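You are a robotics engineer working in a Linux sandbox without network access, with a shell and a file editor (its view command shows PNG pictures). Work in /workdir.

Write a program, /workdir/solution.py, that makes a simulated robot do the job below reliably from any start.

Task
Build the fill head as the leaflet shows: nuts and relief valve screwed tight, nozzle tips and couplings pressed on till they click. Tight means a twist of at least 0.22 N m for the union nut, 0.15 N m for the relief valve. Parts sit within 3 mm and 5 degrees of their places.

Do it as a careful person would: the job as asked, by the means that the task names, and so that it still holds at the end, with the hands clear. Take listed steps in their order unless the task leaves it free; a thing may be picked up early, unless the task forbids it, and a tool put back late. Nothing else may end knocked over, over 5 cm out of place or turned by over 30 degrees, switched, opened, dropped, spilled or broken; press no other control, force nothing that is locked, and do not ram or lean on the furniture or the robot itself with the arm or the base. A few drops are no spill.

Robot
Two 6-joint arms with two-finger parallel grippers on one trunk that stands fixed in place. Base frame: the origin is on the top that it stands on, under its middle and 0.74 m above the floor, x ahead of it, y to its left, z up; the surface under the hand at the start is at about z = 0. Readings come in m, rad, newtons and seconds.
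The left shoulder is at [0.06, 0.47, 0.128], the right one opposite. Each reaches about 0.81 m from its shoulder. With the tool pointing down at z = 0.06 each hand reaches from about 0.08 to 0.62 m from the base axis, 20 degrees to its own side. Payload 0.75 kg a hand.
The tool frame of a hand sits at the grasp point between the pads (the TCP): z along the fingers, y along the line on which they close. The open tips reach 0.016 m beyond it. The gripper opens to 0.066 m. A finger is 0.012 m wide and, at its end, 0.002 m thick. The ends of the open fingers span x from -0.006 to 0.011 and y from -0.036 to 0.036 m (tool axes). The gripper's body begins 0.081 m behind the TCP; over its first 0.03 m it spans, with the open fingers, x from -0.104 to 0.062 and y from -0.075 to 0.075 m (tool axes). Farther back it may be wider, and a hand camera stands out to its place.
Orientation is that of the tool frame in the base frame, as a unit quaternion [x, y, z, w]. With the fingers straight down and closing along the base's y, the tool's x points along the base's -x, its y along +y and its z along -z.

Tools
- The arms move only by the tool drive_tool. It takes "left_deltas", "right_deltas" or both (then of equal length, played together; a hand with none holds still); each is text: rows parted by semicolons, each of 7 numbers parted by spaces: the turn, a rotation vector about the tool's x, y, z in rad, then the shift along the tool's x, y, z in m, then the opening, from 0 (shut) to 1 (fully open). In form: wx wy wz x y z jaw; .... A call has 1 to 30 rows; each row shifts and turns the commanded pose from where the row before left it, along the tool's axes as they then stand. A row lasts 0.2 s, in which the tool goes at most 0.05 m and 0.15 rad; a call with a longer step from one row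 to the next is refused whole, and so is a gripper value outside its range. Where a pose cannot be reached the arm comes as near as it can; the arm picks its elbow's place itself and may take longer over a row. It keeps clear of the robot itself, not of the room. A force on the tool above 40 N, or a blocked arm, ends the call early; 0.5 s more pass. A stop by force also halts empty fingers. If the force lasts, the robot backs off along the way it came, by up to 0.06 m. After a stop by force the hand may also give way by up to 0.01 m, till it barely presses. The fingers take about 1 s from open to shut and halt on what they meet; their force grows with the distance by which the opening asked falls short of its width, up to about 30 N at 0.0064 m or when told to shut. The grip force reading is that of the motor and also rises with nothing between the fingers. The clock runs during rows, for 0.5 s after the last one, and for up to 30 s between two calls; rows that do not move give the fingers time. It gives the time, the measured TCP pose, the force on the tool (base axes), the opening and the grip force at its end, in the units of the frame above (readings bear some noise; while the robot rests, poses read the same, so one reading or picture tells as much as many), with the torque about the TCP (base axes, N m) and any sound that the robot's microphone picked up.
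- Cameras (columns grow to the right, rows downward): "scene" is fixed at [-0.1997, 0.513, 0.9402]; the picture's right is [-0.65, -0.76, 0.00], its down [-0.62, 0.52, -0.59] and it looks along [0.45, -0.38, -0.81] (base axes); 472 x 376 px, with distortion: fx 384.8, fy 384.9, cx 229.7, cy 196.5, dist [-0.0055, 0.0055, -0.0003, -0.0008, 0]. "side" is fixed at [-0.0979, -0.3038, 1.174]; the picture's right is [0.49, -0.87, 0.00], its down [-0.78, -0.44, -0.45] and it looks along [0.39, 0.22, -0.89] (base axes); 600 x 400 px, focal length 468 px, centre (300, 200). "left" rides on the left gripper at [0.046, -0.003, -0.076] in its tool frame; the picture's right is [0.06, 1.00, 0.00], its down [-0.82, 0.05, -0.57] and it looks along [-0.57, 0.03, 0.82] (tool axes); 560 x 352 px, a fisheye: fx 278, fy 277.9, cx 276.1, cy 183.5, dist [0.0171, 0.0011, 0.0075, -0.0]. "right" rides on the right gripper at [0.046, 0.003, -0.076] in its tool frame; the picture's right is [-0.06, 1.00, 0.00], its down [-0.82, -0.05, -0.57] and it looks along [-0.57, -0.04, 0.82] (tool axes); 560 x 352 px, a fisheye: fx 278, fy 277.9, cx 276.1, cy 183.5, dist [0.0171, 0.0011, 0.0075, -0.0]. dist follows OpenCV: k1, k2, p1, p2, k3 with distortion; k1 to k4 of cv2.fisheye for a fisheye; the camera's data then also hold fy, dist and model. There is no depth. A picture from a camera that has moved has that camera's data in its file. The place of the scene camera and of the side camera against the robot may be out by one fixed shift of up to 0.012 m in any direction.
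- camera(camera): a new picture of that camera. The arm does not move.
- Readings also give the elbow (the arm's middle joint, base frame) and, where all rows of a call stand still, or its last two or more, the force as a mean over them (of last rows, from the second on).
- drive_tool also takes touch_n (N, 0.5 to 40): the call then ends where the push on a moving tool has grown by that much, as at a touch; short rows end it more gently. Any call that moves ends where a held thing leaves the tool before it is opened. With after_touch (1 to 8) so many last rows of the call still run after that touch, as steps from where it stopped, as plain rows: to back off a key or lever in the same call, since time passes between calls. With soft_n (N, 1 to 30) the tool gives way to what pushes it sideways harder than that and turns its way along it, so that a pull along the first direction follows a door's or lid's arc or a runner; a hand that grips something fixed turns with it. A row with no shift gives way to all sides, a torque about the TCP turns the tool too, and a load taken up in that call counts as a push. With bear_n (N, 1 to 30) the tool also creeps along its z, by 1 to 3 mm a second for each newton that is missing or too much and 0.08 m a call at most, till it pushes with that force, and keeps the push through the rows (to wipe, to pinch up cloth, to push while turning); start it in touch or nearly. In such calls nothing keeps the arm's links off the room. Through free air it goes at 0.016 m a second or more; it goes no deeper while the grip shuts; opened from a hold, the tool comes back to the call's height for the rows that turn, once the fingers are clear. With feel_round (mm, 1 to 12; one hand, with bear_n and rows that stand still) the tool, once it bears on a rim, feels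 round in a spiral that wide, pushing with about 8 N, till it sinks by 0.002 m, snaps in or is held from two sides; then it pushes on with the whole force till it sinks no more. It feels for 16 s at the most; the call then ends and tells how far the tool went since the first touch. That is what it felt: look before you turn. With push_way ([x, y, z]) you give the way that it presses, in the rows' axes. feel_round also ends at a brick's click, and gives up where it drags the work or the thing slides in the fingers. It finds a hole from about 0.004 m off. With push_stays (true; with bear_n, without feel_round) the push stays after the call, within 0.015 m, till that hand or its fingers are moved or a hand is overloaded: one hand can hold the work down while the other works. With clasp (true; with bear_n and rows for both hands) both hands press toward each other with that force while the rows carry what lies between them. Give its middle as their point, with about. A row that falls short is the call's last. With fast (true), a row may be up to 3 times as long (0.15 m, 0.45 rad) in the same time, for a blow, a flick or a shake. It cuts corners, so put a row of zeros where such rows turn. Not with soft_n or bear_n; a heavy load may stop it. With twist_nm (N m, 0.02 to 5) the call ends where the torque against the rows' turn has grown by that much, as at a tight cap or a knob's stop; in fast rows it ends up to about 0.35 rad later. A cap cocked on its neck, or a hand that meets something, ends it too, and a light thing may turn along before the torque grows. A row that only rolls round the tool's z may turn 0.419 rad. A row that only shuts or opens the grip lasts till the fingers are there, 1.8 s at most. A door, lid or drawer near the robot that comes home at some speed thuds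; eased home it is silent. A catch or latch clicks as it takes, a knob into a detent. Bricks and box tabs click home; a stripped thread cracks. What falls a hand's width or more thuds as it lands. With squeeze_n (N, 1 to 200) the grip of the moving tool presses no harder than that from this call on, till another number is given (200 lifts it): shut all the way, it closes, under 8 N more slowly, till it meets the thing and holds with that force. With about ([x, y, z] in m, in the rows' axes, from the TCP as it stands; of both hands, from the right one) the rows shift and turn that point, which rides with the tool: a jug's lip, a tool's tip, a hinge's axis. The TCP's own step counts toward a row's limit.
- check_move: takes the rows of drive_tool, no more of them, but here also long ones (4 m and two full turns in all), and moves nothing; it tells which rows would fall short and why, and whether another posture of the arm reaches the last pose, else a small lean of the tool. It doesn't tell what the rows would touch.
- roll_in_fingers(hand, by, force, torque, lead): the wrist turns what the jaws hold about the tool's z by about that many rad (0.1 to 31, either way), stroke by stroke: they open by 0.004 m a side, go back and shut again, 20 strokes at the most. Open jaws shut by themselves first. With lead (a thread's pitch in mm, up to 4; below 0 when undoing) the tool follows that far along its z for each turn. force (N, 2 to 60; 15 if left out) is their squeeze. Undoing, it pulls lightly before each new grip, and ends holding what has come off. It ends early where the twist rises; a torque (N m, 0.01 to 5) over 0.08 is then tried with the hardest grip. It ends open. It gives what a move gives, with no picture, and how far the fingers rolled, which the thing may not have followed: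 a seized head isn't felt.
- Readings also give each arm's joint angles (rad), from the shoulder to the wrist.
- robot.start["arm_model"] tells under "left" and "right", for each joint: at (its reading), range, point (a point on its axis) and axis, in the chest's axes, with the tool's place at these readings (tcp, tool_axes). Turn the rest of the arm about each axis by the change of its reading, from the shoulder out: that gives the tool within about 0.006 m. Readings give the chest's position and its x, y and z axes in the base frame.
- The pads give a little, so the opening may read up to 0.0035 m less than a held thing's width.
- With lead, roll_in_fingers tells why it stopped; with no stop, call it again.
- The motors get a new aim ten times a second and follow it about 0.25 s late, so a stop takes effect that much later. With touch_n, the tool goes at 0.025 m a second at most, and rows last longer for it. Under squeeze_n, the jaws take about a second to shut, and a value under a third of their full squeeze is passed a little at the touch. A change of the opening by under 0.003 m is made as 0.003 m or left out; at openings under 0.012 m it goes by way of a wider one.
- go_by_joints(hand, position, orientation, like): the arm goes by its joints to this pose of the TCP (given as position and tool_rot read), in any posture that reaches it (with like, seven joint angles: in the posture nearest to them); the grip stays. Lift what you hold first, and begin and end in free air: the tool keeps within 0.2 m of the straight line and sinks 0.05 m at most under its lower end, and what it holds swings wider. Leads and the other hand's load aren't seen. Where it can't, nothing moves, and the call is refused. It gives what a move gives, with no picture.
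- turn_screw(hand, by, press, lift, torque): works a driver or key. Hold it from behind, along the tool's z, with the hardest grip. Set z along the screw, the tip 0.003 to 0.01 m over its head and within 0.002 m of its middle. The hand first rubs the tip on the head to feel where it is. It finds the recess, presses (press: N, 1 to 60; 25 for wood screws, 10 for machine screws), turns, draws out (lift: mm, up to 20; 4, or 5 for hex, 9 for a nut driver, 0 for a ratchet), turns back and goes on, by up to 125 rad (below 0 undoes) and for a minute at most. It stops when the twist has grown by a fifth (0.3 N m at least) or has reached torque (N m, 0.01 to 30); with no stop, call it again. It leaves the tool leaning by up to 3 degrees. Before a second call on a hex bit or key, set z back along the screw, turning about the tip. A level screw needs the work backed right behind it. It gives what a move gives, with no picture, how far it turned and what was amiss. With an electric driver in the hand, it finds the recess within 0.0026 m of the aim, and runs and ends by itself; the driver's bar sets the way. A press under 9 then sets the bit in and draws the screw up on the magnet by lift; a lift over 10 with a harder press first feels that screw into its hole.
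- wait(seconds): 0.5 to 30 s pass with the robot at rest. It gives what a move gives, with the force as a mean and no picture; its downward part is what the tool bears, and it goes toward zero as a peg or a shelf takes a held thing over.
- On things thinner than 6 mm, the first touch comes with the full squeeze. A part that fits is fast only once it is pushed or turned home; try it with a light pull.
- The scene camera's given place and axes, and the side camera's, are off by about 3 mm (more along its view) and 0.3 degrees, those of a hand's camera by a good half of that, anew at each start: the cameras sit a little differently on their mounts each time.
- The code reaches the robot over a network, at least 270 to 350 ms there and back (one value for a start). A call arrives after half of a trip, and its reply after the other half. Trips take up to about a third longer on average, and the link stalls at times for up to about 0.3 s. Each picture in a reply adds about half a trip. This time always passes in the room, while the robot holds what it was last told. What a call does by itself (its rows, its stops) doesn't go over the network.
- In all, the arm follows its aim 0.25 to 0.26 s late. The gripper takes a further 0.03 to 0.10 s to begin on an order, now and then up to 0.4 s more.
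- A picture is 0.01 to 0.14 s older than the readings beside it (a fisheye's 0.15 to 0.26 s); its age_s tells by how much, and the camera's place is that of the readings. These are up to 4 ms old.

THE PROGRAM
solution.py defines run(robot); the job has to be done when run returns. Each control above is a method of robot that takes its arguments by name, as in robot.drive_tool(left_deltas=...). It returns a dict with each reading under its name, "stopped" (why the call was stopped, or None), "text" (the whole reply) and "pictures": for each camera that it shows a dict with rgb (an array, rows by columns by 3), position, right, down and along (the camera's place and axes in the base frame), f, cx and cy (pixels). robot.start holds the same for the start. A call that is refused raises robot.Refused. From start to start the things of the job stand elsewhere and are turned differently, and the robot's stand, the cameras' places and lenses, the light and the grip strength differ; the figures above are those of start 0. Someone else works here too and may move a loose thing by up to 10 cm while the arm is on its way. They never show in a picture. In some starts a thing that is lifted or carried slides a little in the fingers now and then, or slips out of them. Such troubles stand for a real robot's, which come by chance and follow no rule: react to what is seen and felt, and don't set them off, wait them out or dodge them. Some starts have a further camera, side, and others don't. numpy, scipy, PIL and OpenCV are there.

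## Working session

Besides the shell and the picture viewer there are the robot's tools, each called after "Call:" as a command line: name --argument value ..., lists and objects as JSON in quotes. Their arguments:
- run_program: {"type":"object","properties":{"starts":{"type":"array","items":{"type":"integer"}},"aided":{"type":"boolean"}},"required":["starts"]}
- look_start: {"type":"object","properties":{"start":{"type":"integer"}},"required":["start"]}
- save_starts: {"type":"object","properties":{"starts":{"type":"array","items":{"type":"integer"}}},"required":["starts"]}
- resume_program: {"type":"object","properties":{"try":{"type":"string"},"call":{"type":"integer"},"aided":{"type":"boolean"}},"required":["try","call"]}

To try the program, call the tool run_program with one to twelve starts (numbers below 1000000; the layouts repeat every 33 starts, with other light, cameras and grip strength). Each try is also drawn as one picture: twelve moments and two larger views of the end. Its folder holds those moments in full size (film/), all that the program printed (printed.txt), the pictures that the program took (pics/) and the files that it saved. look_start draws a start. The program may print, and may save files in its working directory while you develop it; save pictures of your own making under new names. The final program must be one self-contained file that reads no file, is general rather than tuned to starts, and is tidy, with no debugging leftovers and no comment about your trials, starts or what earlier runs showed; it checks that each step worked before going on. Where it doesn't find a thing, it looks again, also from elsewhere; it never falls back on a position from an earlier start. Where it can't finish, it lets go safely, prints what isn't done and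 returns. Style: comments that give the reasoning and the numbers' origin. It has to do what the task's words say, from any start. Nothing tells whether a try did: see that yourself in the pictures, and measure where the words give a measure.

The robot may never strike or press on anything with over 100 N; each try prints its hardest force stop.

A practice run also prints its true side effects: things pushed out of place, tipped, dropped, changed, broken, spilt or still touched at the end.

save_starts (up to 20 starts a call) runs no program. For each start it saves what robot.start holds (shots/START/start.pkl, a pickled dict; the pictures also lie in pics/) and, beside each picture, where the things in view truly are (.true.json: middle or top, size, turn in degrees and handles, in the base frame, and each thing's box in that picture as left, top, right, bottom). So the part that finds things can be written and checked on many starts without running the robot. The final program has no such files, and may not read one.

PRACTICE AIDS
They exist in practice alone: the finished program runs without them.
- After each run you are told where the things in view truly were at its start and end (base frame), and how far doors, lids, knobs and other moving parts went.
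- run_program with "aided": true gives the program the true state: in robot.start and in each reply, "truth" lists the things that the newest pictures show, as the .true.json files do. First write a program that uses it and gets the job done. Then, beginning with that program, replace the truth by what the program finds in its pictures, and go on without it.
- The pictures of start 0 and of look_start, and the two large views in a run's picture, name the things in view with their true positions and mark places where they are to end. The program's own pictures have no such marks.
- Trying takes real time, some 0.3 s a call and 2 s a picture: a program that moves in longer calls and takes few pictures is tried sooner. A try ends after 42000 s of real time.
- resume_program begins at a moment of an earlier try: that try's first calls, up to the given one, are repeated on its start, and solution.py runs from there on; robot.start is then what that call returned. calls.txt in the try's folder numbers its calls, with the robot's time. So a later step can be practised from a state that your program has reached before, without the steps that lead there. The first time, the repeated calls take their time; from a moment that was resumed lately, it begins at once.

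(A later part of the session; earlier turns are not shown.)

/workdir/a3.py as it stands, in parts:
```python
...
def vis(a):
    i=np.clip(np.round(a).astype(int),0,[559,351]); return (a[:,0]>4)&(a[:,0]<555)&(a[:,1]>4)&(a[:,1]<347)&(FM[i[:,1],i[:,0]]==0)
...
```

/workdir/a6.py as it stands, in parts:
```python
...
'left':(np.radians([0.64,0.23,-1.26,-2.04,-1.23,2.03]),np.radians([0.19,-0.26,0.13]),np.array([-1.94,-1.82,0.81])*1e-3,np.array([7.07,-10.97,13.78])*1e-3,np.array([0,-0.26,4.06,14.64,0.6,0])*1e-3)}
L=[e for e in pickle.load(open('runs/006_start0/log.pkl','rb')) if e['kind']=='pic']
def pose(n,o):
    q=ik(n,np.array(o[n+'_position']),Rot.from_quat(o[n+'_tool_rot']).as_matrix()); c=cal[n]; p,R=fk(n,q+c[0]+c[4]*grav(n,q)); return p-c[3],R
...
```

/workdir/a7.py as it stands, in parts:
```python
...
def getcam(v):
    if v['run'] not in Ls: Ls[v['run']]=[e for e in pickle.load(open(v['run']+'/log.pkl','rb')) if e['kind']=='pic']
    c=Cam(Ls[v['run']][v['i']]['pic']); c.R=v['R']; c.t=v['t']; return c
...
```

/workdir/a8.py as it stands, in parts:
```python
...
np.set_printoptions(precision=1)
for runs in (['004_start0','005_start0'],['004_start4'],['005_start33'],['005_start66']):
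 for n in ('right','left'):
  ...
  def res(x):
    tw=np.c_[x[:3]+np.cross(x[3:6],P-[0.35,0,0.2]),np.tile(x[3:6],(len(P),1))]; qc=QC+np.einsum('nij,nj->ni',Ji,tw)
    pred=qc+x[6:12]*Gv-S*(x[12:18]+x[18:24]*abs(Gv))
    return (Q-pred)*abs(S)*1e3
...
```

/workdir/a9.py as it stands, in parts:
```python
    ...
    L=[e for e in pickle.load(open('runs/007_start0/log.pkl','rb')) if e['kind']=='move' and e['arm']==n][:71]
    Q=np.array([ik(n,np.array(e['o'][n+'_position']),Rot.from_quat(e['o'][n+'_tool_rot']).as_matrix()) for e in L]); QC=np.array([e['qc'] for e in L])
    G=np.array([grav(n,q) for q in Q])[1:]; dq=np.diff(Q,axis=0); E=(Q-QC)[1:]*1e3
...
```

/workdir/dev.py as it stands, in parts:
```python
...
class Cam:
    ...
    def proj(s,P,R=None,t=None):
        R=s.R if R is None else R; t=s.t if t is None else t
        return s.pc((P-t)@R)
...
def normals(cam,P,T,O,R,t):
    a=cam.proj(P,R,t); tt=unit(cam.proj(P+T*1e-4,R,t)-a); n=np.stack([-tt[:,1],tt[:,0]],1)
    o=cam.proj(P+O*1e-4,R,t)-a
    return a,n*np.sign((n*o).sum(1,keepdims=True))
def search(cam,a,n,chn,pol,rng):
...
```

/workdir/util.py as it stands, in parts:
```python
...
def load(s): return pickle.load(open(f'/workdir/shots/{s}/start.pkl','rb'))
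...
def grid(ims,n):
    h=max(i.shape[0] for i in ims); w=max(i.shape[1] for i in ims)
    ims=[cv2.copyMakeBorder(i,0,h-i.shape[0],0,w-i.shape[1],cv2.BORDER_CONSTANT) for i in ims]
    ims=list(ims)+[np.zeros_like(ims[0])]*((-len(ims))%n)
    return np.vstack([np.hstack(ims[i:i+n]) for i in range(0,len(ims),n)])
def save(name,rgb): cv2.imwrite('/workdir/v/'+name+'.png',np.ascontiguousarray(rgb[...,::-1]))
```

```bash
cd /workdir
mkdir -p src; cat > src/10_geometry.py <<'E'
import numpy as np
import cv2
from scipy.spatial.transform import Rotation

X, Y, Z = np.eye(3)
MM = 0.001


# --------------------------------------------------------------------------
# Poses: 4 x 4 matrices. A twist is a turn (rad) followed by a shift (m).
# --------------------------------------------------------------------------

def rot_y(a):
    c, s = np.cos(a), np.sin(a)
    return np.array([[c, 0, s], [0, 1, 0], [-s, 0, c]])


def rot_z(a):
    c, s = np.cos(a), np.sin(a)
    return np.array([[c, -s, 0], [s, c, 0], [0, 0, 1]])


def frame(turn=None, at=(0, 0, 0)):
    T = np.eye(4)
    if turn is not None:
        T[:3, :3] = turn
    T[:3, 3] = at
    return T


def invert(T):
    return frame(T[:3, :3].T, -T[:3, :3].T @ T[:3, 3])


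def apply(T, points):
    return np.asarray(points) @ T[:3, :3].T + T[:3, 3]


def shifted(T, by):
    return frame(at=by) @ T


def from_twist(x):
    return frame(cv2.Rodrigues(np.array(x[:3], float))[0], x[3:])


def to_twist(T):
    return np.r_[Rotation.from_matrix(T[:3, :3]).as_rotvec(), T[:3, 3]]


def carry_over(T):
    """The matrix that takes a small twist in T's own axes to one in its parent's."""
    R, (x, y, z) = T[:3, :3], T[:3, 3]
    skew = np.array([[0, -z, y], [z, 0, -x], [-y, x, 0]])
    return np.block([[R, np.zeros((3, 3))], [skew @ R, R]])


def norm(v):
    return np.linalg.norm(v, axis=-1)


def unit(v):
    return v / (norm(v)[..., None] + 1e-12)


def angle_between(a, b):
    return np.arccos(np.clip(unit(a) @ unit(b), -1, 1))


def heading(v):
    return np.arctan2(v[1], v[0])


def wrap(a):
    return (a + np.pi) % (2 * np.pi) - np.pi


def along(axis, at):
    """A pose at this point with its z along this axis."""
    axis = unit(np.asarray(axis, float))
    return frame(rot_z(heading(axis)) @ rot_y(np.arccos(np.clip(axis[2], -1, 1))), at)


def spread(*sigmas):
    return np.diag(np.square(sigmas))


E
cat > src/20_shapes.py <<'E'
# --------------------------------------------------------------------------
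# Shapes. All sizes are measured from hand camera pictures, in mm.
# --------------------------------------------------------------------------

# An edge shows best in one mix of red, green and blue, higher on its inner side.
# Steel takes the look of what it mirrors, so there any change of colour counts.
BRIGHT, DARK = np.array([1.0, 0, 0]), np.array([-0.2, -0.6, -0.2])
WARM, BLUE, ANY = np.array([0.8, 0, -0.8]), np.array([-0.6, -0.3, 0.9]), np.zeros(3)


def edge(points, tangents, outward, colour):
    """Edge samples as rows: point, tangent, a direction to the outer side, colour mix."""
    return np.hstack(np.broadcast_arrays(points, tangents, outward, colour))


def line_edge(a, b, outward, colour, step=4 * MM):
    a, b = np.asarray(a, float), np.asarray(b, float)
    count = max(2, int(norm(b - a) / step))
    s = (np.arange(count)[:, None] + 0.5) / count
    return edge(a + s * (b - a), unit(b - a), np.asarray(outward, float), colour)


def circle_edge(centre, radius, colour, count=20):
    a = np.arange(count) * 2 * np.pi / count
    radial = np.c_[np.cos(a), np.sin(a), 0 * a]
    return edge(centre + radius * radial, np.cross(Z, radial), radial, colour)


def moved_edges(T, edges):
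    R = T[:3, :3].T
    return np.c_[apply(T, edges[:, :3]), edges[:, 3:6] @ R, edges[:, 6:9] @ R, edges[:, 9:]]


class Turned:
    """A solid of revolution about z, from its profile of (radius, height) pairs."""

    def __init__(self, profile, colour=ANY):
        self.profile = np.array(profile, float) * MM
        self.colour = colour
        self.radius = self.profile[:, 0].max()
        self.length = self.profile[-1, 1]
        pairs = np.c_[self.profile[:-1], self.profile[1:]]
        self.cones = pairs[pairs[:, 3] > pairs[:, 1]]

    def blocks(self, eye, points, grow=0.0):
        """Which of the lines of sight from the eye to the points pass through the solid."""
        d = (points - eye)[:, None]
        r0, z0, r1, z1 = self.cones.T
        dz = np.where(abs(d[..., 2]) < 1e-9, 1e-9, d[..., 2])
        ends = np.array([z0 - grow - eye[2], z1 + grow - eye[2]])[:, None] / dz
        first, last = np.maximum(ends.min(0), 0), np.minimum(ends.max(0), 1)
        slope = (r1 - r0) / (z1 - z0 + 2 * grow)
        r_eye = r0 + grow + slope * (eye[2] - z0 + grow)
        a = (d[..., :2] ** 2).sum(-1) - (slope * dz) ** 2
        b = d[..., :2] @ eye[:2] - r_eye * slope * dz
        c = eye[:2] @ eye[:2] - r_eye ** 2
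        t = np.array([first, last, np.clip(-b / np.maximum(a, 1e-12), first, last)])
        return ((first < last) & ((a * t * t + 2 * b * t + c).min(0) < 0)).any(1)

    def outline(self, eye, step=2 * MM):
        """The edge samples on the silhouette, as seen from the eye."""
        found = [circle_edge(z * Z, r, self.colour, max(10, int(2 * np.pi * r / step))) for r, z in self.profile]
        for r0, z0, r1, z1 in self.cones:
            cosine = (r0 + (r1 - r0) / (z1 - z0) * (eye[2] - z0)) / (norm(eye[:2]) + 1e-9)
            for side in (-1, 1) if abs(cosine) < 1 else ():
                radial = rot_z(heading(eye) + side * np.arccos(cosine)) @ X
                found.append(line_edge(r0 * radial + z0 * Z, r1 * radial + z1 * Z, radial, self.colour, step))
        found = np.vstack(found)
        sight = found[:, :3] - eye
        normal = unit(np.cross(sight, found[:, 3:6]))
        hit = [self.blocks(eye, eye + 2 * (sight + side * 0.15 * MM * normal)) for side in (1, -1)]
        found[:, 6:9] = np.where(hit[0][:, None], -normal, normal)
        return found[hit[0] != hit[1]]

    def distance(self, points):
        """How far the points lie outside the solid; below zero inside."""
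        r0, z0, r1, z1 = self.cones.T
        z = points[:, 2:]
        out = norm(points[:, :2])[:, None] - (r0 + (r1 - r0) * np.clip((z - z0) / (z1 - z0), 0, 1))
        up = np.maximum(z0 - z, z - z1)
        return (np.hypot(np.maximum(out, 0), np.maximum(up, 0)) + np.minimum(np.maximum(out, up), 0)).min(1)


class Box:
    def __init__(self, low, high):
        self.low, self.high = np.array(low) * MM, np.array(high) * MM

    def blocks(self, eye, points, grow=0.0):
        d = points - eye
        ends = (np.array([self.low - grow, self.high + grow]) - eye)[:, None] / np.where(abs(d) < 1e-9, 1e-9, d)
        return np.maximum(ends.min(0).max(1), 0) < np.minimum(ends.max(0).min(1), 1)

    def distance(self, points):
        out = np.maximum(self.low - points, points - self.high)
        return norm(np.maximum(out, 0)) + np.minimum(out.max(1), 0)


E
cat > a10.py <<'E'
from a7 import *
# table height from the nut's top circle, in the manifold frame
exec(open('src/10_geometry.py').read()); exec(open('src/20_shapes.py').read())
from a3 import vis
from scipy.optimize import least_squares
x=np.array([.4215,.029,.005,.016,.0062])
for it in range(4):
    obs=[]
    for v in V:
        cam=getcam(v); e=np.vstack([circle_edge(x[:3],x[3],BRIGHT,24),circle_edge(x[:3],x[4],BRIGHT,24)])
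        a,n=normals(cam,e[:,:3],e[:,3:6],e[:,6:9],cam.R,cam.t)
        if not vis(a).all() or unit(cam.t-x[:3])[2]<0.6: continue
        off,c=search(cam,a,n,np.array(['r']*48),np.r_[[1]*24,[-1]*24],[7,4,3,3][it]); obs.append((cam,a+n*off[:,None],n))
    def f(x):
        e=np.vstack([circle_edge(x[:3],x[3],BRIGHT,24),circle_edge(x[:3],x[4],BRIGHT,24)])
        return np.concatenate([((c.proj(e[:,:3])-y)*n).sum(1) for c,y,n in obs])
    s=least_squares(f,x,loss='cauchy',f_scale=0.5,x_scale=1e-3); x=s.x; print(len(obs),x*1e3,np.median(abs(s.fun)))
E
python3 a10.py
```

```text
53 [426.1481  26.1449   2.9903  16.1729   5.4609] 0.33665164580889717
53 [426.1417  26.1555   3.073   16.4558   6.0522] 0.2195224347776084
51 [426.1333  26.1508   3.1086  16.4564   6.0591] 0.21481529831019533
51 [426.1339  26.1504   3.1078  16.4564   6.059 ] 0.21304916477230462
```

```bash
cd /workdir; cat > a11.py <<'E'
from dev import *
from scipy.optimize import least_squares
for f in ('10_geometry','20_shapes'): exec(open(f'src/{f}.py').read())
D=pickle.load(open('D.pkl','rb')); np.set_printoptions(precision=2)
he={('005_start0','right'):([0.07,-0.28,-0.13],[-2,1.65,2.37]),('005_start0','left'):([0.19,-0.26,0.13],[-1.94,-1.82,0.81]),('005_start33','right'):([0.06,0.03,-0.09],[2.05,.26,-2.56]),('005_start33','left'):([-.18,-.08,.1],[-2.65,-.52,1.94]),('005_start66','right'):([.06,.09,-.06],[-1.46,-.7,.48]),('005_start66','left'):([-.15,-.23,.1],[-.51,-.53,1.26])}
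keys=list(he); views=[]
for k,(run,n) in enumerate(keys):
    L=[e for e in pickle.load(open(f'runs/{run}/log.pkl','rb')) if e['kind']=='pic' and e['arm']==n]
    p=dict(L[0]['pic']); p['rgb']=np.mean([e['pic']['rgb'] for e in L],0).astype(np.uint8); views.append((k,Cam(p),0.0661))
for e in [e for e in pickle.load(open('runs/006_start0/log.pkl','rb')) if e['kind']=='pic'][17:]: views.append((0,Cam(e['pic']),e['o']['right_gripper_width']))
def campose(k,h):
    d=D[('runs/'+keys[k][0],keys[k][1])][0]; return Rot.from_rotvec(np.radians(h[:3])).as_matrix()@d['Rm'],d['tm']+h[3:]*1e-3
def fing(g,w):
    P1,Q1,P2,Q3=g.reshape(4,3)*1e-3; out=[]
    for s in (1,-1):
        m=lambda p:(p+[0,w/2,0])*[1,s,1]
        out+=[line_edge(m(P1),m(Q1),[0,-s,0],DARK,1)[:0]]
        for a,b,o,nn,f in ((P1,Q1,[0,-s,0],14,.6),(P1,P2,[0,-s,.3],6,1),(P2,Q3,[0,s*.2,1],14,.8)):
            t=((np.arange(nn)+1)/(nn+1)*f)[:,None]; out.append(edge(m(a)+t*(m(b)-m(a)),unit(m(b)-m(a)),np.array(o,float),DARK))
    return np.vstack(out)
g0=np.array([-1,0,15,-27,6.5,-48,8,1,16,19,24,-33.]); h0=np.array([np.r_[he[k][0],he[k][1]] for k in keys]); x=np.r_[g0,h0.ravel()]
for rng in (10,6,4,3,3):
    obs=[]
    for k,cam,w in views:
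        R,t=campose(k,x[12:].reshape(-1,6)[k]); e=fing(x[:12],w); a,n=normals(cam,e[:,:3],e[:,3:6],e[:,6:9],R,t); off,c=search(cam,a,n,np.array(['lum']*len(a)),-np.ones(len(a)),rng); obs.append((a+n*off[:,None],n))
    def f(x):
        return np.concatenate([((cam.proj(fing(x[:12],w)[:,:3],*campose(k,x[12:].reshape(-1,6)[k]))-y)*n).sum(1) for (k,cam,w),(y,n) in zip(views,obs)]+[(x[:12]-g0)*0.05,((x[12:].reshape(-1,6)-h0)*[2,2,2,.5,.5,.5]).ravel()])
    s=least_squares(f,x,loss='soft_l1',f_scale=0.5); x=s.x
print(np.median(abs(s.fun)),x[:12].reshape(4,3)); print(x[12:].reshape(-1,6)-h0)
ims=[]
for k,cam,w in [views[i] for i in (0,1,7,9)]:
    im=cv2.resize(cam.rgb[80:280,130:420],None,fx=3,fy=3,interpolation=cv2.INTER_CUBIC); im=(255*(im/255)**.6).astype(np.uint8)
    for p in cam.proj(fing(x[:12],w)[:,:3],*campose(k,x[12:].reshape(-1,6)[k])): cv2.circle(im,tuple(np.round((p-[130,80]+.5)*3-.5).astype(int)),1,(255,0,0),-1)
    ims.append(im[:400])
save('m',grid(ims,2))
E
python3 a11.py
```

```text
0.09562276502781808 [[ -1.51  -0.09  15.69]
 [-24.43   6.19 -48.6 ]
 [  8.74  -0.06  15.72]
 [ 17.65  22.4  -30.33]]
[[-0.15  0.14  0.02 -0.22 -0.13 -0.32]
 [-0.11  0.05 -0.24 -0.1  -0.19 -0.82]
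 [-0.   -0.19  0.09  0.34  0.32  1.16]
 [-0.13  0.04 -0.15 -0.01 -0.21 -0.02]
 [-0.01 -0.05  0.3  -0.06  0.16  0.75]
 [-0.13 -0.01 -0.04  0.06 -0.45 -0.46]]
```

View /workdir/v/m.png

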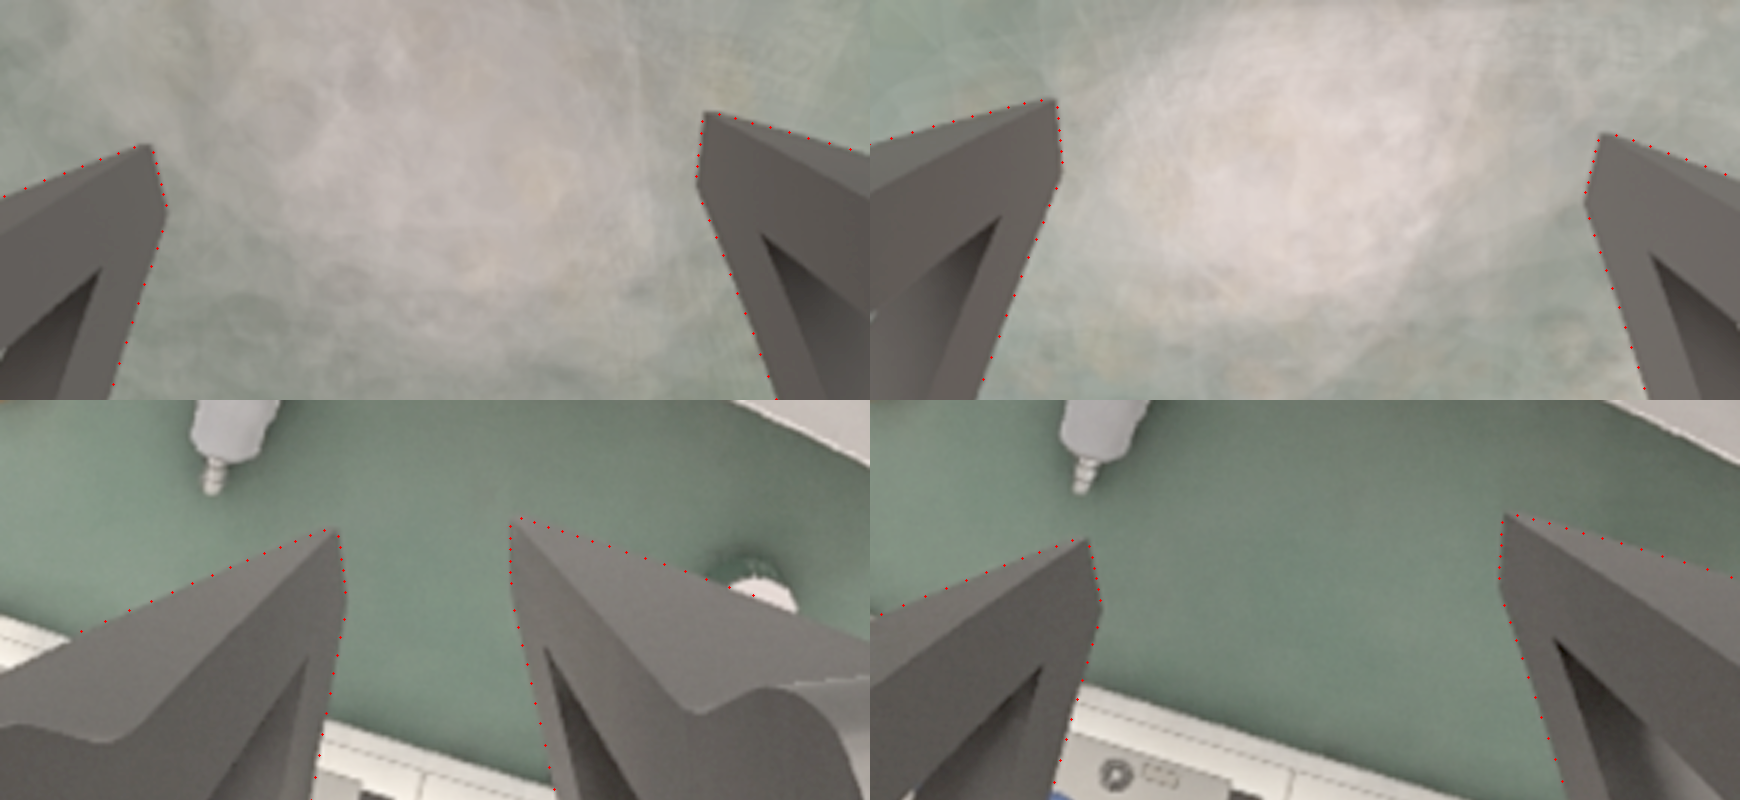

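```bash
cd /workdir
cat > src/30_camera.py <<'E'
# --------------------------------------------------------------------------
# Hand camera pictures, and fitting a model's edges to them.
# --------------------------------------------------------------------------

# Corners of the finger on the tool's +y side, y counted from the pad at the tip.
FINGER = MM * np.array([[-1.5, 0, 15.7], [8.7, 0, 15.7], [-24.4, 6.2, -48.6], [17.7, 22.4, -30.3],
                        [-1.5, 2, 15.7], [8.7, 2, 15.7], [-19, 23, -30], [17.7, 4.5, -30.3],
                        [-27, 28, -49], [29, 28, -48], [29, 6.2, -48], [-19, 30, -73], [-19, 7, -73],
                        [20, 30, -73], [20, 7, -73]])
FULL_OPENING = 66.1 * MM


def finger_corners(width, side):
    return (FINGER + width / 2 * Y) * [1, side, 1]


def finger_edges(width):
    """The edges near the fingers' ends that the hand camera sees against the room."""
    found = []
    for side in (1, -1):
        far_tip, near_tip, inner, outer = finger_corners(width, side)[:4]
        found += [line_edge(far_tip, (far_tip + inner) / 2, -side * Y, DARK, 2 * MM),
                  line_edge(far_tip, near_tip, -side * Y, DARK, 1.5 * MM),
                  line_edge(near_tip, 0.3 * near_tip + 0.7 * outer, Z, DARK, 2.5 * MM)]
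    return np.vstack(found)


def picture_pose(picture):
    u, _, v = np.linalg.svd(np.array([picture["right"], picture["down"], picture["along"]], float).T)
    return frame(u @ v, picture["position"])


def sample(image, uv):
    flat = uv.astype(np.float32).reshape(len(uv), -1, 2)
    values = cv2.remap(image, flat, None, cv2.INTER_LINEAR, borderMode=cv2.BORDER_REPLICATE)
    return values.reshape(uv.shape[:-1] + image.shape[2:])


class View:
    """One fisheye picture. pose is the camera's in the room, mount its pose in the tool."""

    def __init__(self, picture, pose, mount, width):
        self.rgb = picture["rgb"].astype(np.float32)
        self.focal = np.array([picture["f"], picture.get("fy", picture["f"])])
        self.centre = np.array([picture["cx"], picture["cy"]])
        self.bend = np.r_[np.asarray(picture["dist"])[::-1], 1.0]
        self.pose, self.mount = pose, mount
        rows, columns = self.rgb.shape[:2]
        # The lens leaves the corners black, and an edge needs some pixels on both sides.
        self.lit = np.zeros((rows, columns), np.uint8)
        self.lit[4:-4, 4:-4] = 1
        v, u = np.mgrid[:rows, :columns]
        self.lit[np.hypot(u - columns / 2, v - rows / 2) > 0.53 * columns] = 0
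        self.free = self.lit.copy()
        for side in (1, -1):
            self.blank(apply(invert(mount), finger_corners(width, side)))

    def blank(self, corners):
        """Take out the pixels that a convex body with these corners (camera axes) covers."""
        s = np.linspace(0, 0.5, 4)[:, None, None, None]
        points = (corners[:, None] * s + corners * (1 - s)).reshape(-1, 3)
        hull = cv2.convexHull(np.round(self.project(points)).astype(np.int32))
        cv2.fillConvexPoly(self.free, hull, 0)
        cv2.polylines(self.free, [hull], True, 0, 5)

    def project(self, points):
        r = np.hypot(points[..., 0], points[..., 1]) + 1e-12
        theta = np.minimum(np.arctan2(r, points[..., 2]), 1.7)
        return points[..., :2] * (theta * np.polyval(self.bend, theta ** 2) / r)[..., None] * self.focal + self.centre

    def pixels(self, points):
        """Where points of the room show in the picture."""
        return self.project(apply(invert(self.pose), points))

    def rays(self, uv):
        """The directions in the room in which these pixels look."""
        xy = (np.asarray(uv, float) - self.centre) / self.focal
        theta = bent = norm(xy)
        for _ in range(5):
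            theta = bent / np.polyval(self.bend, theta ** 2)
        rays = np.concatenate([unit(xy) * np.sin(theta)[..., None], np.cos(theta)[..., None]], -1)
        return rays @ self.pose[:3, :3].T

    def at_height(self, uv, z):
        rays = self.rays(uv)
        return self.pose[:3, 3] + rays * ((z - self.pose[2, 3]) / np.minimum(rays[..., 2:], -1e-3))

    def shows(self, uv, mask=None):
        mask = self.free if mask is None else mask
        u, v = np.moveaxis(np.clip(np.round(uv), 0, np.array(mask.shape[::-1]) - 1).astype(int), -1, 0)
        return mask[v, u] > 0


class Fit:
    """The pose of a model that best explains the picture, given a guess and its spread.

    guess is the model's pose in the camera, covariance that of a twist in the model's axes,
    and edges_from(eye) lists the edges to be seen from a point given in those axes.
    """

    NOISE = 3.0      # grey levels a pixel: a weaker step may be the grain of the picture

    def __init__(self, view, guess, covariance, edges_from, mask=None):
        self.view, self.guess, self.edges_from, self.mask = view, guess, edges_from, mask
        self.prior = np.linalg.inv(covariance)
        self.twist, self.covariance, self.pose = np.zeros(6), covariance, guess
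        self.matched, self.share, self.merit = 0, 0.0, -np.inf
        edges, uv, normals, slopes = self.in_view(guess)
        if len(edges) < 8:
            return
        doubt = np.sqrt(np.percentile(np.einsum("ni,ij,nj->n", slopes, covariance, slopes), 80))
        if doubt < 1.5:
            self.refine(np.zeros(6), (4, 3, 2))
            return
        for start in self.starts(edges, normals, covariance, doubt):
            self.refine(start, (np.clip(doubt, 4, 12), np.clip(doubt / 2, 3, 6), 3, 2, 2))

    def in_view(self, pose):
        """The visible edge samples, their pixels and normals, and how a twist moves them."""
        edges = self.edges_from(invert(pose)[:3, 3])
        uv = self.view.project(apply(pose, edges[:, :3]))
        seen = self.view.shows(uv, self.mask)
        edges, uv = edges[seen], uv[seen]
        points = edges[:, :3]
        flow = (self.view.project(apply(pose, points[:, None] + 1e-5 * np.eye(3))) - uv[:, None]) / 1e-5
        normals = unit(np.einsum("ni,nij->nj", edges[:, 3:6], flow))[:, ::-1] * [1, -1]
        shift = np.einsum("nij,nj->ni", flow, normals)
        side = np.where((shift * edges[:, 6:9]).sum(1, keepdims=True) < 0, -1, 1)
        return edges, uv, normals * side, np.c_[np.cross(points, shift), shift] * side

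    @staticmethod
    def strength(change, colour):
        """How strongly a change of colour (inner minus outer side) is of the wanted kind."""
        return np.where(colour.any(-1), (change * colour).sum(-1), norm(change) / 1.7)

    def starts(self, edges, normals, covariance, doubt, tries=1500):
        """The few best of many poses drawn from the spread, judged on a blurred picture."""
        blur = float(np.clip(doubt / 4, 1, 5))
        image = cv2.GaussianBlur(self.view.rgb, (0, 0), blur)
        every = slice(None, None, max(1, len(edges) // 70))
        edges, normals = edges[every], normals[every]
        twists = np.random.default_rng(0).normal(0, 1.2, (tries, 6)) @ np.linalg.cholesky(covariance).T
        turns = Rotation.from_rotvec(twists[:, :3]).as_matrix()
        uv = self.view.project(apply(self.guess, edges[:, :3] @ turns.transpose(0, 2, 1) + twists[:, None, 3:]))
        step = self.strength(sample(image, uv - blur * normals) - sample(image, uv + blur * normals), edges[:, 9:])
        score = np.where(self.view.shows(uv, self.mask), np.tanh(step / 25), 0.2).sum(1)
        return [np.zeros(6)] + list(twists[np.argsort(-score)[:4]])

    def search(self, uv, normals, colour, reach):
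        """The offset along each normal of the best edge within reach, and its strength."""
        s = np.arange(-round(reach) - 1, round(reach) + 1.1, 0.5)
        line = uv[:, None] + normals[:, None] * s[:, None]
        across = normals[:, None, ::-1] * [1, -1]
        values = sum(sample(self.view.rgb, line + k * across) for k in (-1, 0, 1)) / 3
        change = cv2.GaussianBlur(values[:, :-2] - values[:, 2:], (5, 1), 1.0)
        step, s, k = self.strength(change, colour[:, None]), s[1:-1], np.arange(len(uv))
        peak = (step[:, 1:-1] >= step[:, :-2]) & (step[:, 1:-1] > step[:, 2:])
        merit = np.sqrt(np.maximum(step[:, 1:-1], 0)) * peak * np.exp(-0.5 * (s[1:-1] / reach) ** 2)
        i = merit.argmax(1) + 1
        before, top, after = step[k, i - 1], step[k, i], step[k, i + 1]
        fine = np.clip(0.5 * (before - after) / np.minimum(before - 2 * top + after, -1e-6), -1, 1)
        return s[i] + 0.5 * fine, top * peak[k, i - 1]

    def refine(self, twist, reaches):
        pose = self.guess @ from_twist(twist)
        for reach in reaches:
            edges, uv, normals, slopes = self.in_view(pose)
            if len(edges) < 8:
                return
            offset, step = self.search(uv, normals, edges[:, 9:], reach)
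            # Samples scatter by 0.3 pixel, and neighbours share their errors.
            trust = np.clip(step / self.NOISE - 1, 0, 1) / (0.3 ** 2 * (1 + len(edges) / 25))
            move = np.zeros(6)
            for softness in np.geomspace(reach, max(0.9, reach / 4), 5):
                weight = trust / (1 + ((offset - slopes @ move) / softness) ** 2) ** 2
                information = slopes.T @ (slopes * weight[:, None]) + self.prior
                move = np.linalg.solve(information, slopes.T @ (weight * offset) - self.prior @ twist)
            pose = pose @ from_twist(move)
            twist = to_twist(invert(self.guess) @ pose)
        miss = offset - slopes @ move
        quality = np.tanh(step / (3 * self.NOISE)) * np.exp(-0.5 * (miss / 0.7) ** 2)
        merit = (quality - 0.25).sum() - 0.5 * twist @ self.prior @ twist
        if merit > self.merit:
            good = (abs(miss) < 1) & (step > 1.5 * self.NOISE)
            self.merit, self.matched, self.share = merit, good.sum(), good.mean()
            self.twist, self.pose, self.covariance = twist, pose, np.linalg.inv(information)
            self.samples = np.c_[uv + normals * offset[:, None], good]

    def surprise(self):
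        """How many standard deviations the pose found lies from the guess."""
        return np.sqrt(self.twist @ self.prior @ self.twist)


E
cat > src/40_arm.py <<'E'
# --------------------------------------------------------------------------
# The arms. Joints: waist, shoulder, elbow, forearm roll, wrist pitch, tool roll.
# --------------------------------------------------------------------------

# Link lengths from robot.start["arm_model"].
UPPER_ARM, FOREARM, HAND = np.array([0.05955, 0, 0.3]), 0.3, 0.1997
# Inside the joints' ranges, and away from the stretched elbow and the straight wrist.
LOWEST = np.array([-2.9, -1.6, 0.42, -2.8, 0.3, -2.85])
HIGHEST = np.array([2.9, 1.17, 2.95, 2.8, 2.12, 2.85])
POINTING_DOWN = np.diag([-1.0, 1, -1])


class Trouble(Exception):
    """A step has not worked out; the text says how."""


def tool_turn(azimuth, tilt):
    """Fingers down, then raised by tilt towards the azimuth; the fisheye is then underneath."""
    return rot_z(azimuth) @ rot_y(-tilt) @ POINTING_DOWN


class Arm:
    """One arm: where its tool truly is, and how to get it to a pose in spite of friction.

    The readings differ from the truth by degrees. A Kalman filter, fed by pictures of the
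    manifold, learns the reasons: joint offsets, sag under gravity, play in the forearm, the
    base's place and the camera's mount. A last part holds only near the latest picture.
    """

    OFFSETS, SAG, PLAY, BASE, MOUNT, LOCAL = (slice(0, 6), slice(6, 10), 10, slice(11, 14),
                                              slice(14, 20), slice(20, 26))
    LOCAL_SPREAD = spread(1e-3, 1.5e-3, 2e-3, 5e-3, 4e-3, 3e-3)

    def __init__(self, robot, side):
        self.robot, self.side = robot, side
        self.sign = 1 if side == "left" else -1
        self.shoulder = np.add(robot.start["arm_model"][side]["point"][1], robot.start["chest position"])
        self.read(robot.start)
        self.given_mount = invert(self.forward(self.q)) @ picture_pose(robot.start["pictures"][side])
        self.state = np.zeros(26)
        self.covariance = spread(0.02, 0.02, 0.025, 0.05, 0.05, 0.05, 1.5e-3, 3e-3, 0.01, 0.01, 0.01,
                                 0.008, 0.008, 0.005, *[0.003] * 3, *[0.002] * 3, *[0] * 6)
        self.covariance[self.LOCAL, self.LOCAL] = self.LOCAL_SPREAD
        self.last_look = self.q
        self.command, self.aim, self.direction, self.jaw = self.q, self.q, np.zeros(6), 1.0
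        self.held = None

    # ---- kinematics

    def links(self, q):
        """The frames of upper arm, forearm, forearm's end and tool."""
        upper = frame(rot_z(q[0]) @ rot_y(q[1]), self.shoulder)
        fore = upper @ frame(rot_y(q[2]), UPPER_ARM)
        wrist = fore @ frame(rot_z(q[3]), FOREARM * Z)
        pitch = rot_y(q[4])
        return upper, fore, wrist, wrist @ frame(pitch @ rot_z(q[5]), HAND * pitch[:, 2])

    def forward(self, q):
        return self.links(q)[3]

    def inverse(self, T):
        """The joints for a pose, with the wrist pitched down; None if it is out of reach."""
        wrist = T[:3, 3] - HAND * T[:3, 2] - self.shoulder
        upper, slant = norm(UPPER_ARM), np.arctan2(UPPER_ARM[0], UPPER_ARM[2])
        cosine = (wrist @ wrist - upper ** 2 - FOREARM ** 2) / (2 * upper * FOREARM)
        if abs(cosine) > 1:
            return None
        bend, waist = np.arccos(cosine), heading(wrist)
        lean = np.arctan2(norm(wrist[:2]), wrist[2]) - np.arctan2(FOREARM * np.sin(bend), upper + FOREARM * cosine)
        M = (rot_z(waist) @ rot_y(lean + bend)).T @ T[:3, :3]
        return np.array([waist, lean - slant, bend + slant, np.arctan2(M[1, 2], M[0, 2]),
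                         np.arccos(np.clip(M[2, 2], -1, 1)), np.arctan2(M[2, 1], -M[2, 0])])

    def gravity(self, q):
        """The torque of the arm's own weight on each joint; the masses (kg) are estimates."""
        upper, fore, wrist, tool = self.links(q)
        hand = 0.8 * (apply(tool, [-0.01, 0, -0.1]) - wrist[:3, 3])
        from_elbow = hand + 0.8 * FOREARM * fore[:3, 2] + 0.73 * 0.187 * fore[:3, 2]
        from_shoulder = from_elbow + upper[:3, :3] @ (1.53 * UPPER_ARM + 0.79 * 0.207 * Z)
        moments = np.array([from_shoulder, from_elbow, hand, hand])
        axes = np.array([upper[:3, 1], upper[:3, 1], fore[:3, 2], wrist[:3, 1]])
        return np.r_[0, 9.81 * (moments[:, 0] * axes[:, 1] - moments[:, 1] * axes[:, 0]), 0]

    # ---- the true pose

    def nearness(self, q):
        return np.exp(-norm(q - self.last_look) / 0.8)

    def error(self, q, state, torque):
        """True joints minus read ones."""
        error = state[self.OFFSETS] + state[self.LOCAL] * self.nearness(q) + np.r_[0, state[self.SAG], 0] * torque
        error[3] += state[self.PLAY] * np.tanh(torque[3] / 0.05)
        return error

    def tool(self, q=None):
        q = self.q if q is None else q
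        return shifted(self.forward(q + self.error(q, self.state, self.gravity(q))), self.state[self.BASE])

    def mount(self):
        return self.given_mount @ from_twist(self.state[self.MOUNT])

    def joints_for(self, T, exact=True):
        """The readings at which the tool truly has this pose; None outside the safe ranges."""
        true = self.inverse(shifted(T, -self.state[self.BASE]))
        if true is None:
            return None
        q = true - self.state[self.OFFSETS]
        for _ in range(2 if exact else 0):
            q = true - self.error(q, self.state, self.gravity(q))
        return q if (q > LOWEST).all() and (q < HIGHEST).all() else None

    def look(self):
        """A new picture, with the camera's pose as far as it is known."""
        picture = self.robot.camera(camera=self.side)["pictures"][self.side]
        q = self.inverse(picture_pose(picture) @ invert(self.given_mount))
        if q is not None and abs(q - self.q).max() < 0.05:
            self.q = q
        kept = self.nearness(self.q)
        self.state[self.LOCAL] *= kept
        self.covariance[self.LOCAL] *= kept
        self.covariance[:, self.LOCAL] *= kept
        self.covariance[self.LOCAL, self.LOCAL] += (1 - 0.95 * kept ** 2) * self.LOCAL_SPREAD
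        self.last_look = self.q
        return View(picture, self.tool() @ self.mount(), self.mount(), self.width)

    def sensitivity(self, model):
        """How the state moves a model at this pose in the picture, as a twist in its axes."""
        torque = self.gravity(self.q)

        def camera(state):
            tool = shifted(self.forward(self.q + self.error(self.q, state, torque)), state[self.BASE])
            return tool @ self.given_mount @ from_twist(state[self.MOUNT])

        back = invert(model) @ camera(self.state)
        return np.array([to_twist(back @ invert(camera(self.state + 1e-5 * e)) @ model) / 1e-5
                         for e in np.eye(len(self.state))]).T

    def learn(self, sensitivity, fit):
        """Take in a fit whose guess and spread came from the state by this sensitivity."""
        gain = self.covariance @ sensitivity.T @ fit.prior
        self.state = self.state + gain @ fit.twist
        self.covariance = self.covariance - gain @ (np.linalg.inv(fit.prior) - fit.covariance) @ gain.T

    def learn_mount(self, view):
        """The open fingers show where the camera sits on the hand."""
        sensitivity = np.zeros((6, len(self.state)))
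        sensitivity[:, self.MOUNT] = -carry_over(view.mount)
        covariance = sensitivity @ self.covariance @ sensitivity.T + spread(*[1e-3] * 3, *[0.15 * MM] * 3)
        edges = finger_edges(self.width)
        fit = Fit(view, invert(view.mount), covariance, lambda eye: edges, view.lit)
        if fit.share < 0.7:
            return False
        self.learn(sensitivity, fit)
        view.mount, view.pose = self.mount(), self.tool() @ self.mount()
        return True

    # ---- moving

    def read(self, reply):
        self.reply = reply
        turn = Rotation.from_quat(reply[self.side + "_tool_rot"]).as_matrix()
        q = self.inverse(frame(turn, reply[self.side + "_position"]))
        self.q = self.joint_readings(reply) if q is None else q
        self.width = reply[self.side + "_gripper_width"]
        self.grip_force = reply[self.side + "_grip_force"]
        self.force = np.array(reply.get(self.side + "_mean force", reply[self.side + "_force"]))

    def joint_signs(self):
        """The left arm counts its waist and its two rolls the other way round."""
        return np.array([-self.sign, 1, 1, -self.sign, 1, -self.sign])

    def joint_readings(self, reply):
        return np.delete(reply[self.side + "_joint angles"], 2) * self.joint_signs()

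    def lag(self, q, direction):
        """Command minus reading for joints that arrive in this direction (from measured steps)."""
        torque = self.gravity(q)
        sag = np.array([0, 3, 7.5, 0, 1, 0]) + np.array([0, 2.8, 0, 8, 5, 0]) * torque
        friction = np.array([2.2, 9.5, 7.5, 2.5, 3.3, 2.8]) + np.array([0, 1.35, 0, 0, 0, 0]) * abs(torque)
        return (direction * friction - sag) * 1e-3

    def synchronise(self):
        """Make the robot's commanded pose a known one: rows only tell changes."""
        command = self.q + self.lag(self.q, np.zeros(6))
        T = self.forward(command)
        self.read(self.robot.go_by_joints(
            hand=self.side, position=T[:3, 3].tolist(), orientation=Rotation.from_matrix(T[:3, :3]).as_quat().tolist(),
            like=np.insert(command * self.joint_signs(), 2, 0).tolist()))
        self.command, self.aim, self.direction = command, self.q, np.zeros(6)

    def send(self, commands, step=45 * MM, pause=1, **options):
        """Drive the commanded joints through these values, a row going one step at the most."""
        poses, last = [self.forward(self.command)], self.command
        for command in commands:
            count = 1
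            while True:
                part = [self.forward(last + (command - last) * (k + 1) / count) for k in range(count)]
                rows = np.array([to_twist(invert(a) @ b) for a, b in zip(poses[-1:] + part, part)])
                excess = max(norm(rows[:, :3]).max() / 0.14, norm(rows[:, 3:]).max() / step,
                             abs(command - last).max() / count / 0.2)
                if excess <= 1:
                    break
                count = max(count + 1, int(count * excess))
            poses, last = poses + part, command
        rows = [to_twist(invert(a) @ b) for a, b in zip(poses, poses[1:])] + [np.zeros(6)] * pause
        for first in range(0, len(rows), 30):
            text = ";".join(" ".join(f"{v:.7f}" for v in (*row, self.jaw)) for row in rows[first:first + 30])
            self.read(self.robot.drive_tool(**{self.side + "_deltas": text}, **options))
            if self.reply["stopped"]:
                self.after_stop()
                return False
        self.command = last
        return True

    def after_stop(self):
        if "now the measured one" in self.reply["stopped"]:
            self.command, self.aim, self.direction = self.q, self.q, np.zeros(6)
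        else:
            reply = self.reply
            self.synchronise()
            self.reply = reply

    def follow(self, path, **options):
        """Bring the readings through these joint values. False if the robot stopped the move."""
        commands, last = [], self.q
        for q in path:
            self.direction = np.where(abs(q - last) > 1.2e-3, np.sign(q - last), self.direction)
            commands.append(q + self.lag(q, self.direction))
            last = q
        self.aim = last
        return self.send(commands, **options)

    def miss(self, T, point):
        """How far a point that rides with the tool is from where this pose would have it."""
        return apply(T, point) - apply(self.tool(), point)

    def home_in(self, T, point=(0, 0, 0), within=0.6 * MM, tries=4):
        """Correct what friction has left over; height counts for less, as contact settles it."""
        for _ in range(tries):
            q = self.joints_for(T)
            if q is None or norm(self.miss(T, point) * [1, 1, 0.3]) < within:
                return
            gap = q - self.q
            direction = np.where(abs(gap) > 0.8e-3, np.sign(gap), 0)
            # A joint that goes on in its direction already pulls against its friction.
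            command = np.where(direction == -self.direction, q + self.lag(q, direction),
                               self.command + gap * abs(direction))
            self.aim, self.direction = q, np.where(direction == 0, self.direction, direction)
            self.send([command])

    def set_jaw(self, width, **options):
        self.jaw = float(np.clip(width / FULL_OPENING, 0, 1))
        self.send([], pause=2, **options)


E
```

```text
(no output)
```

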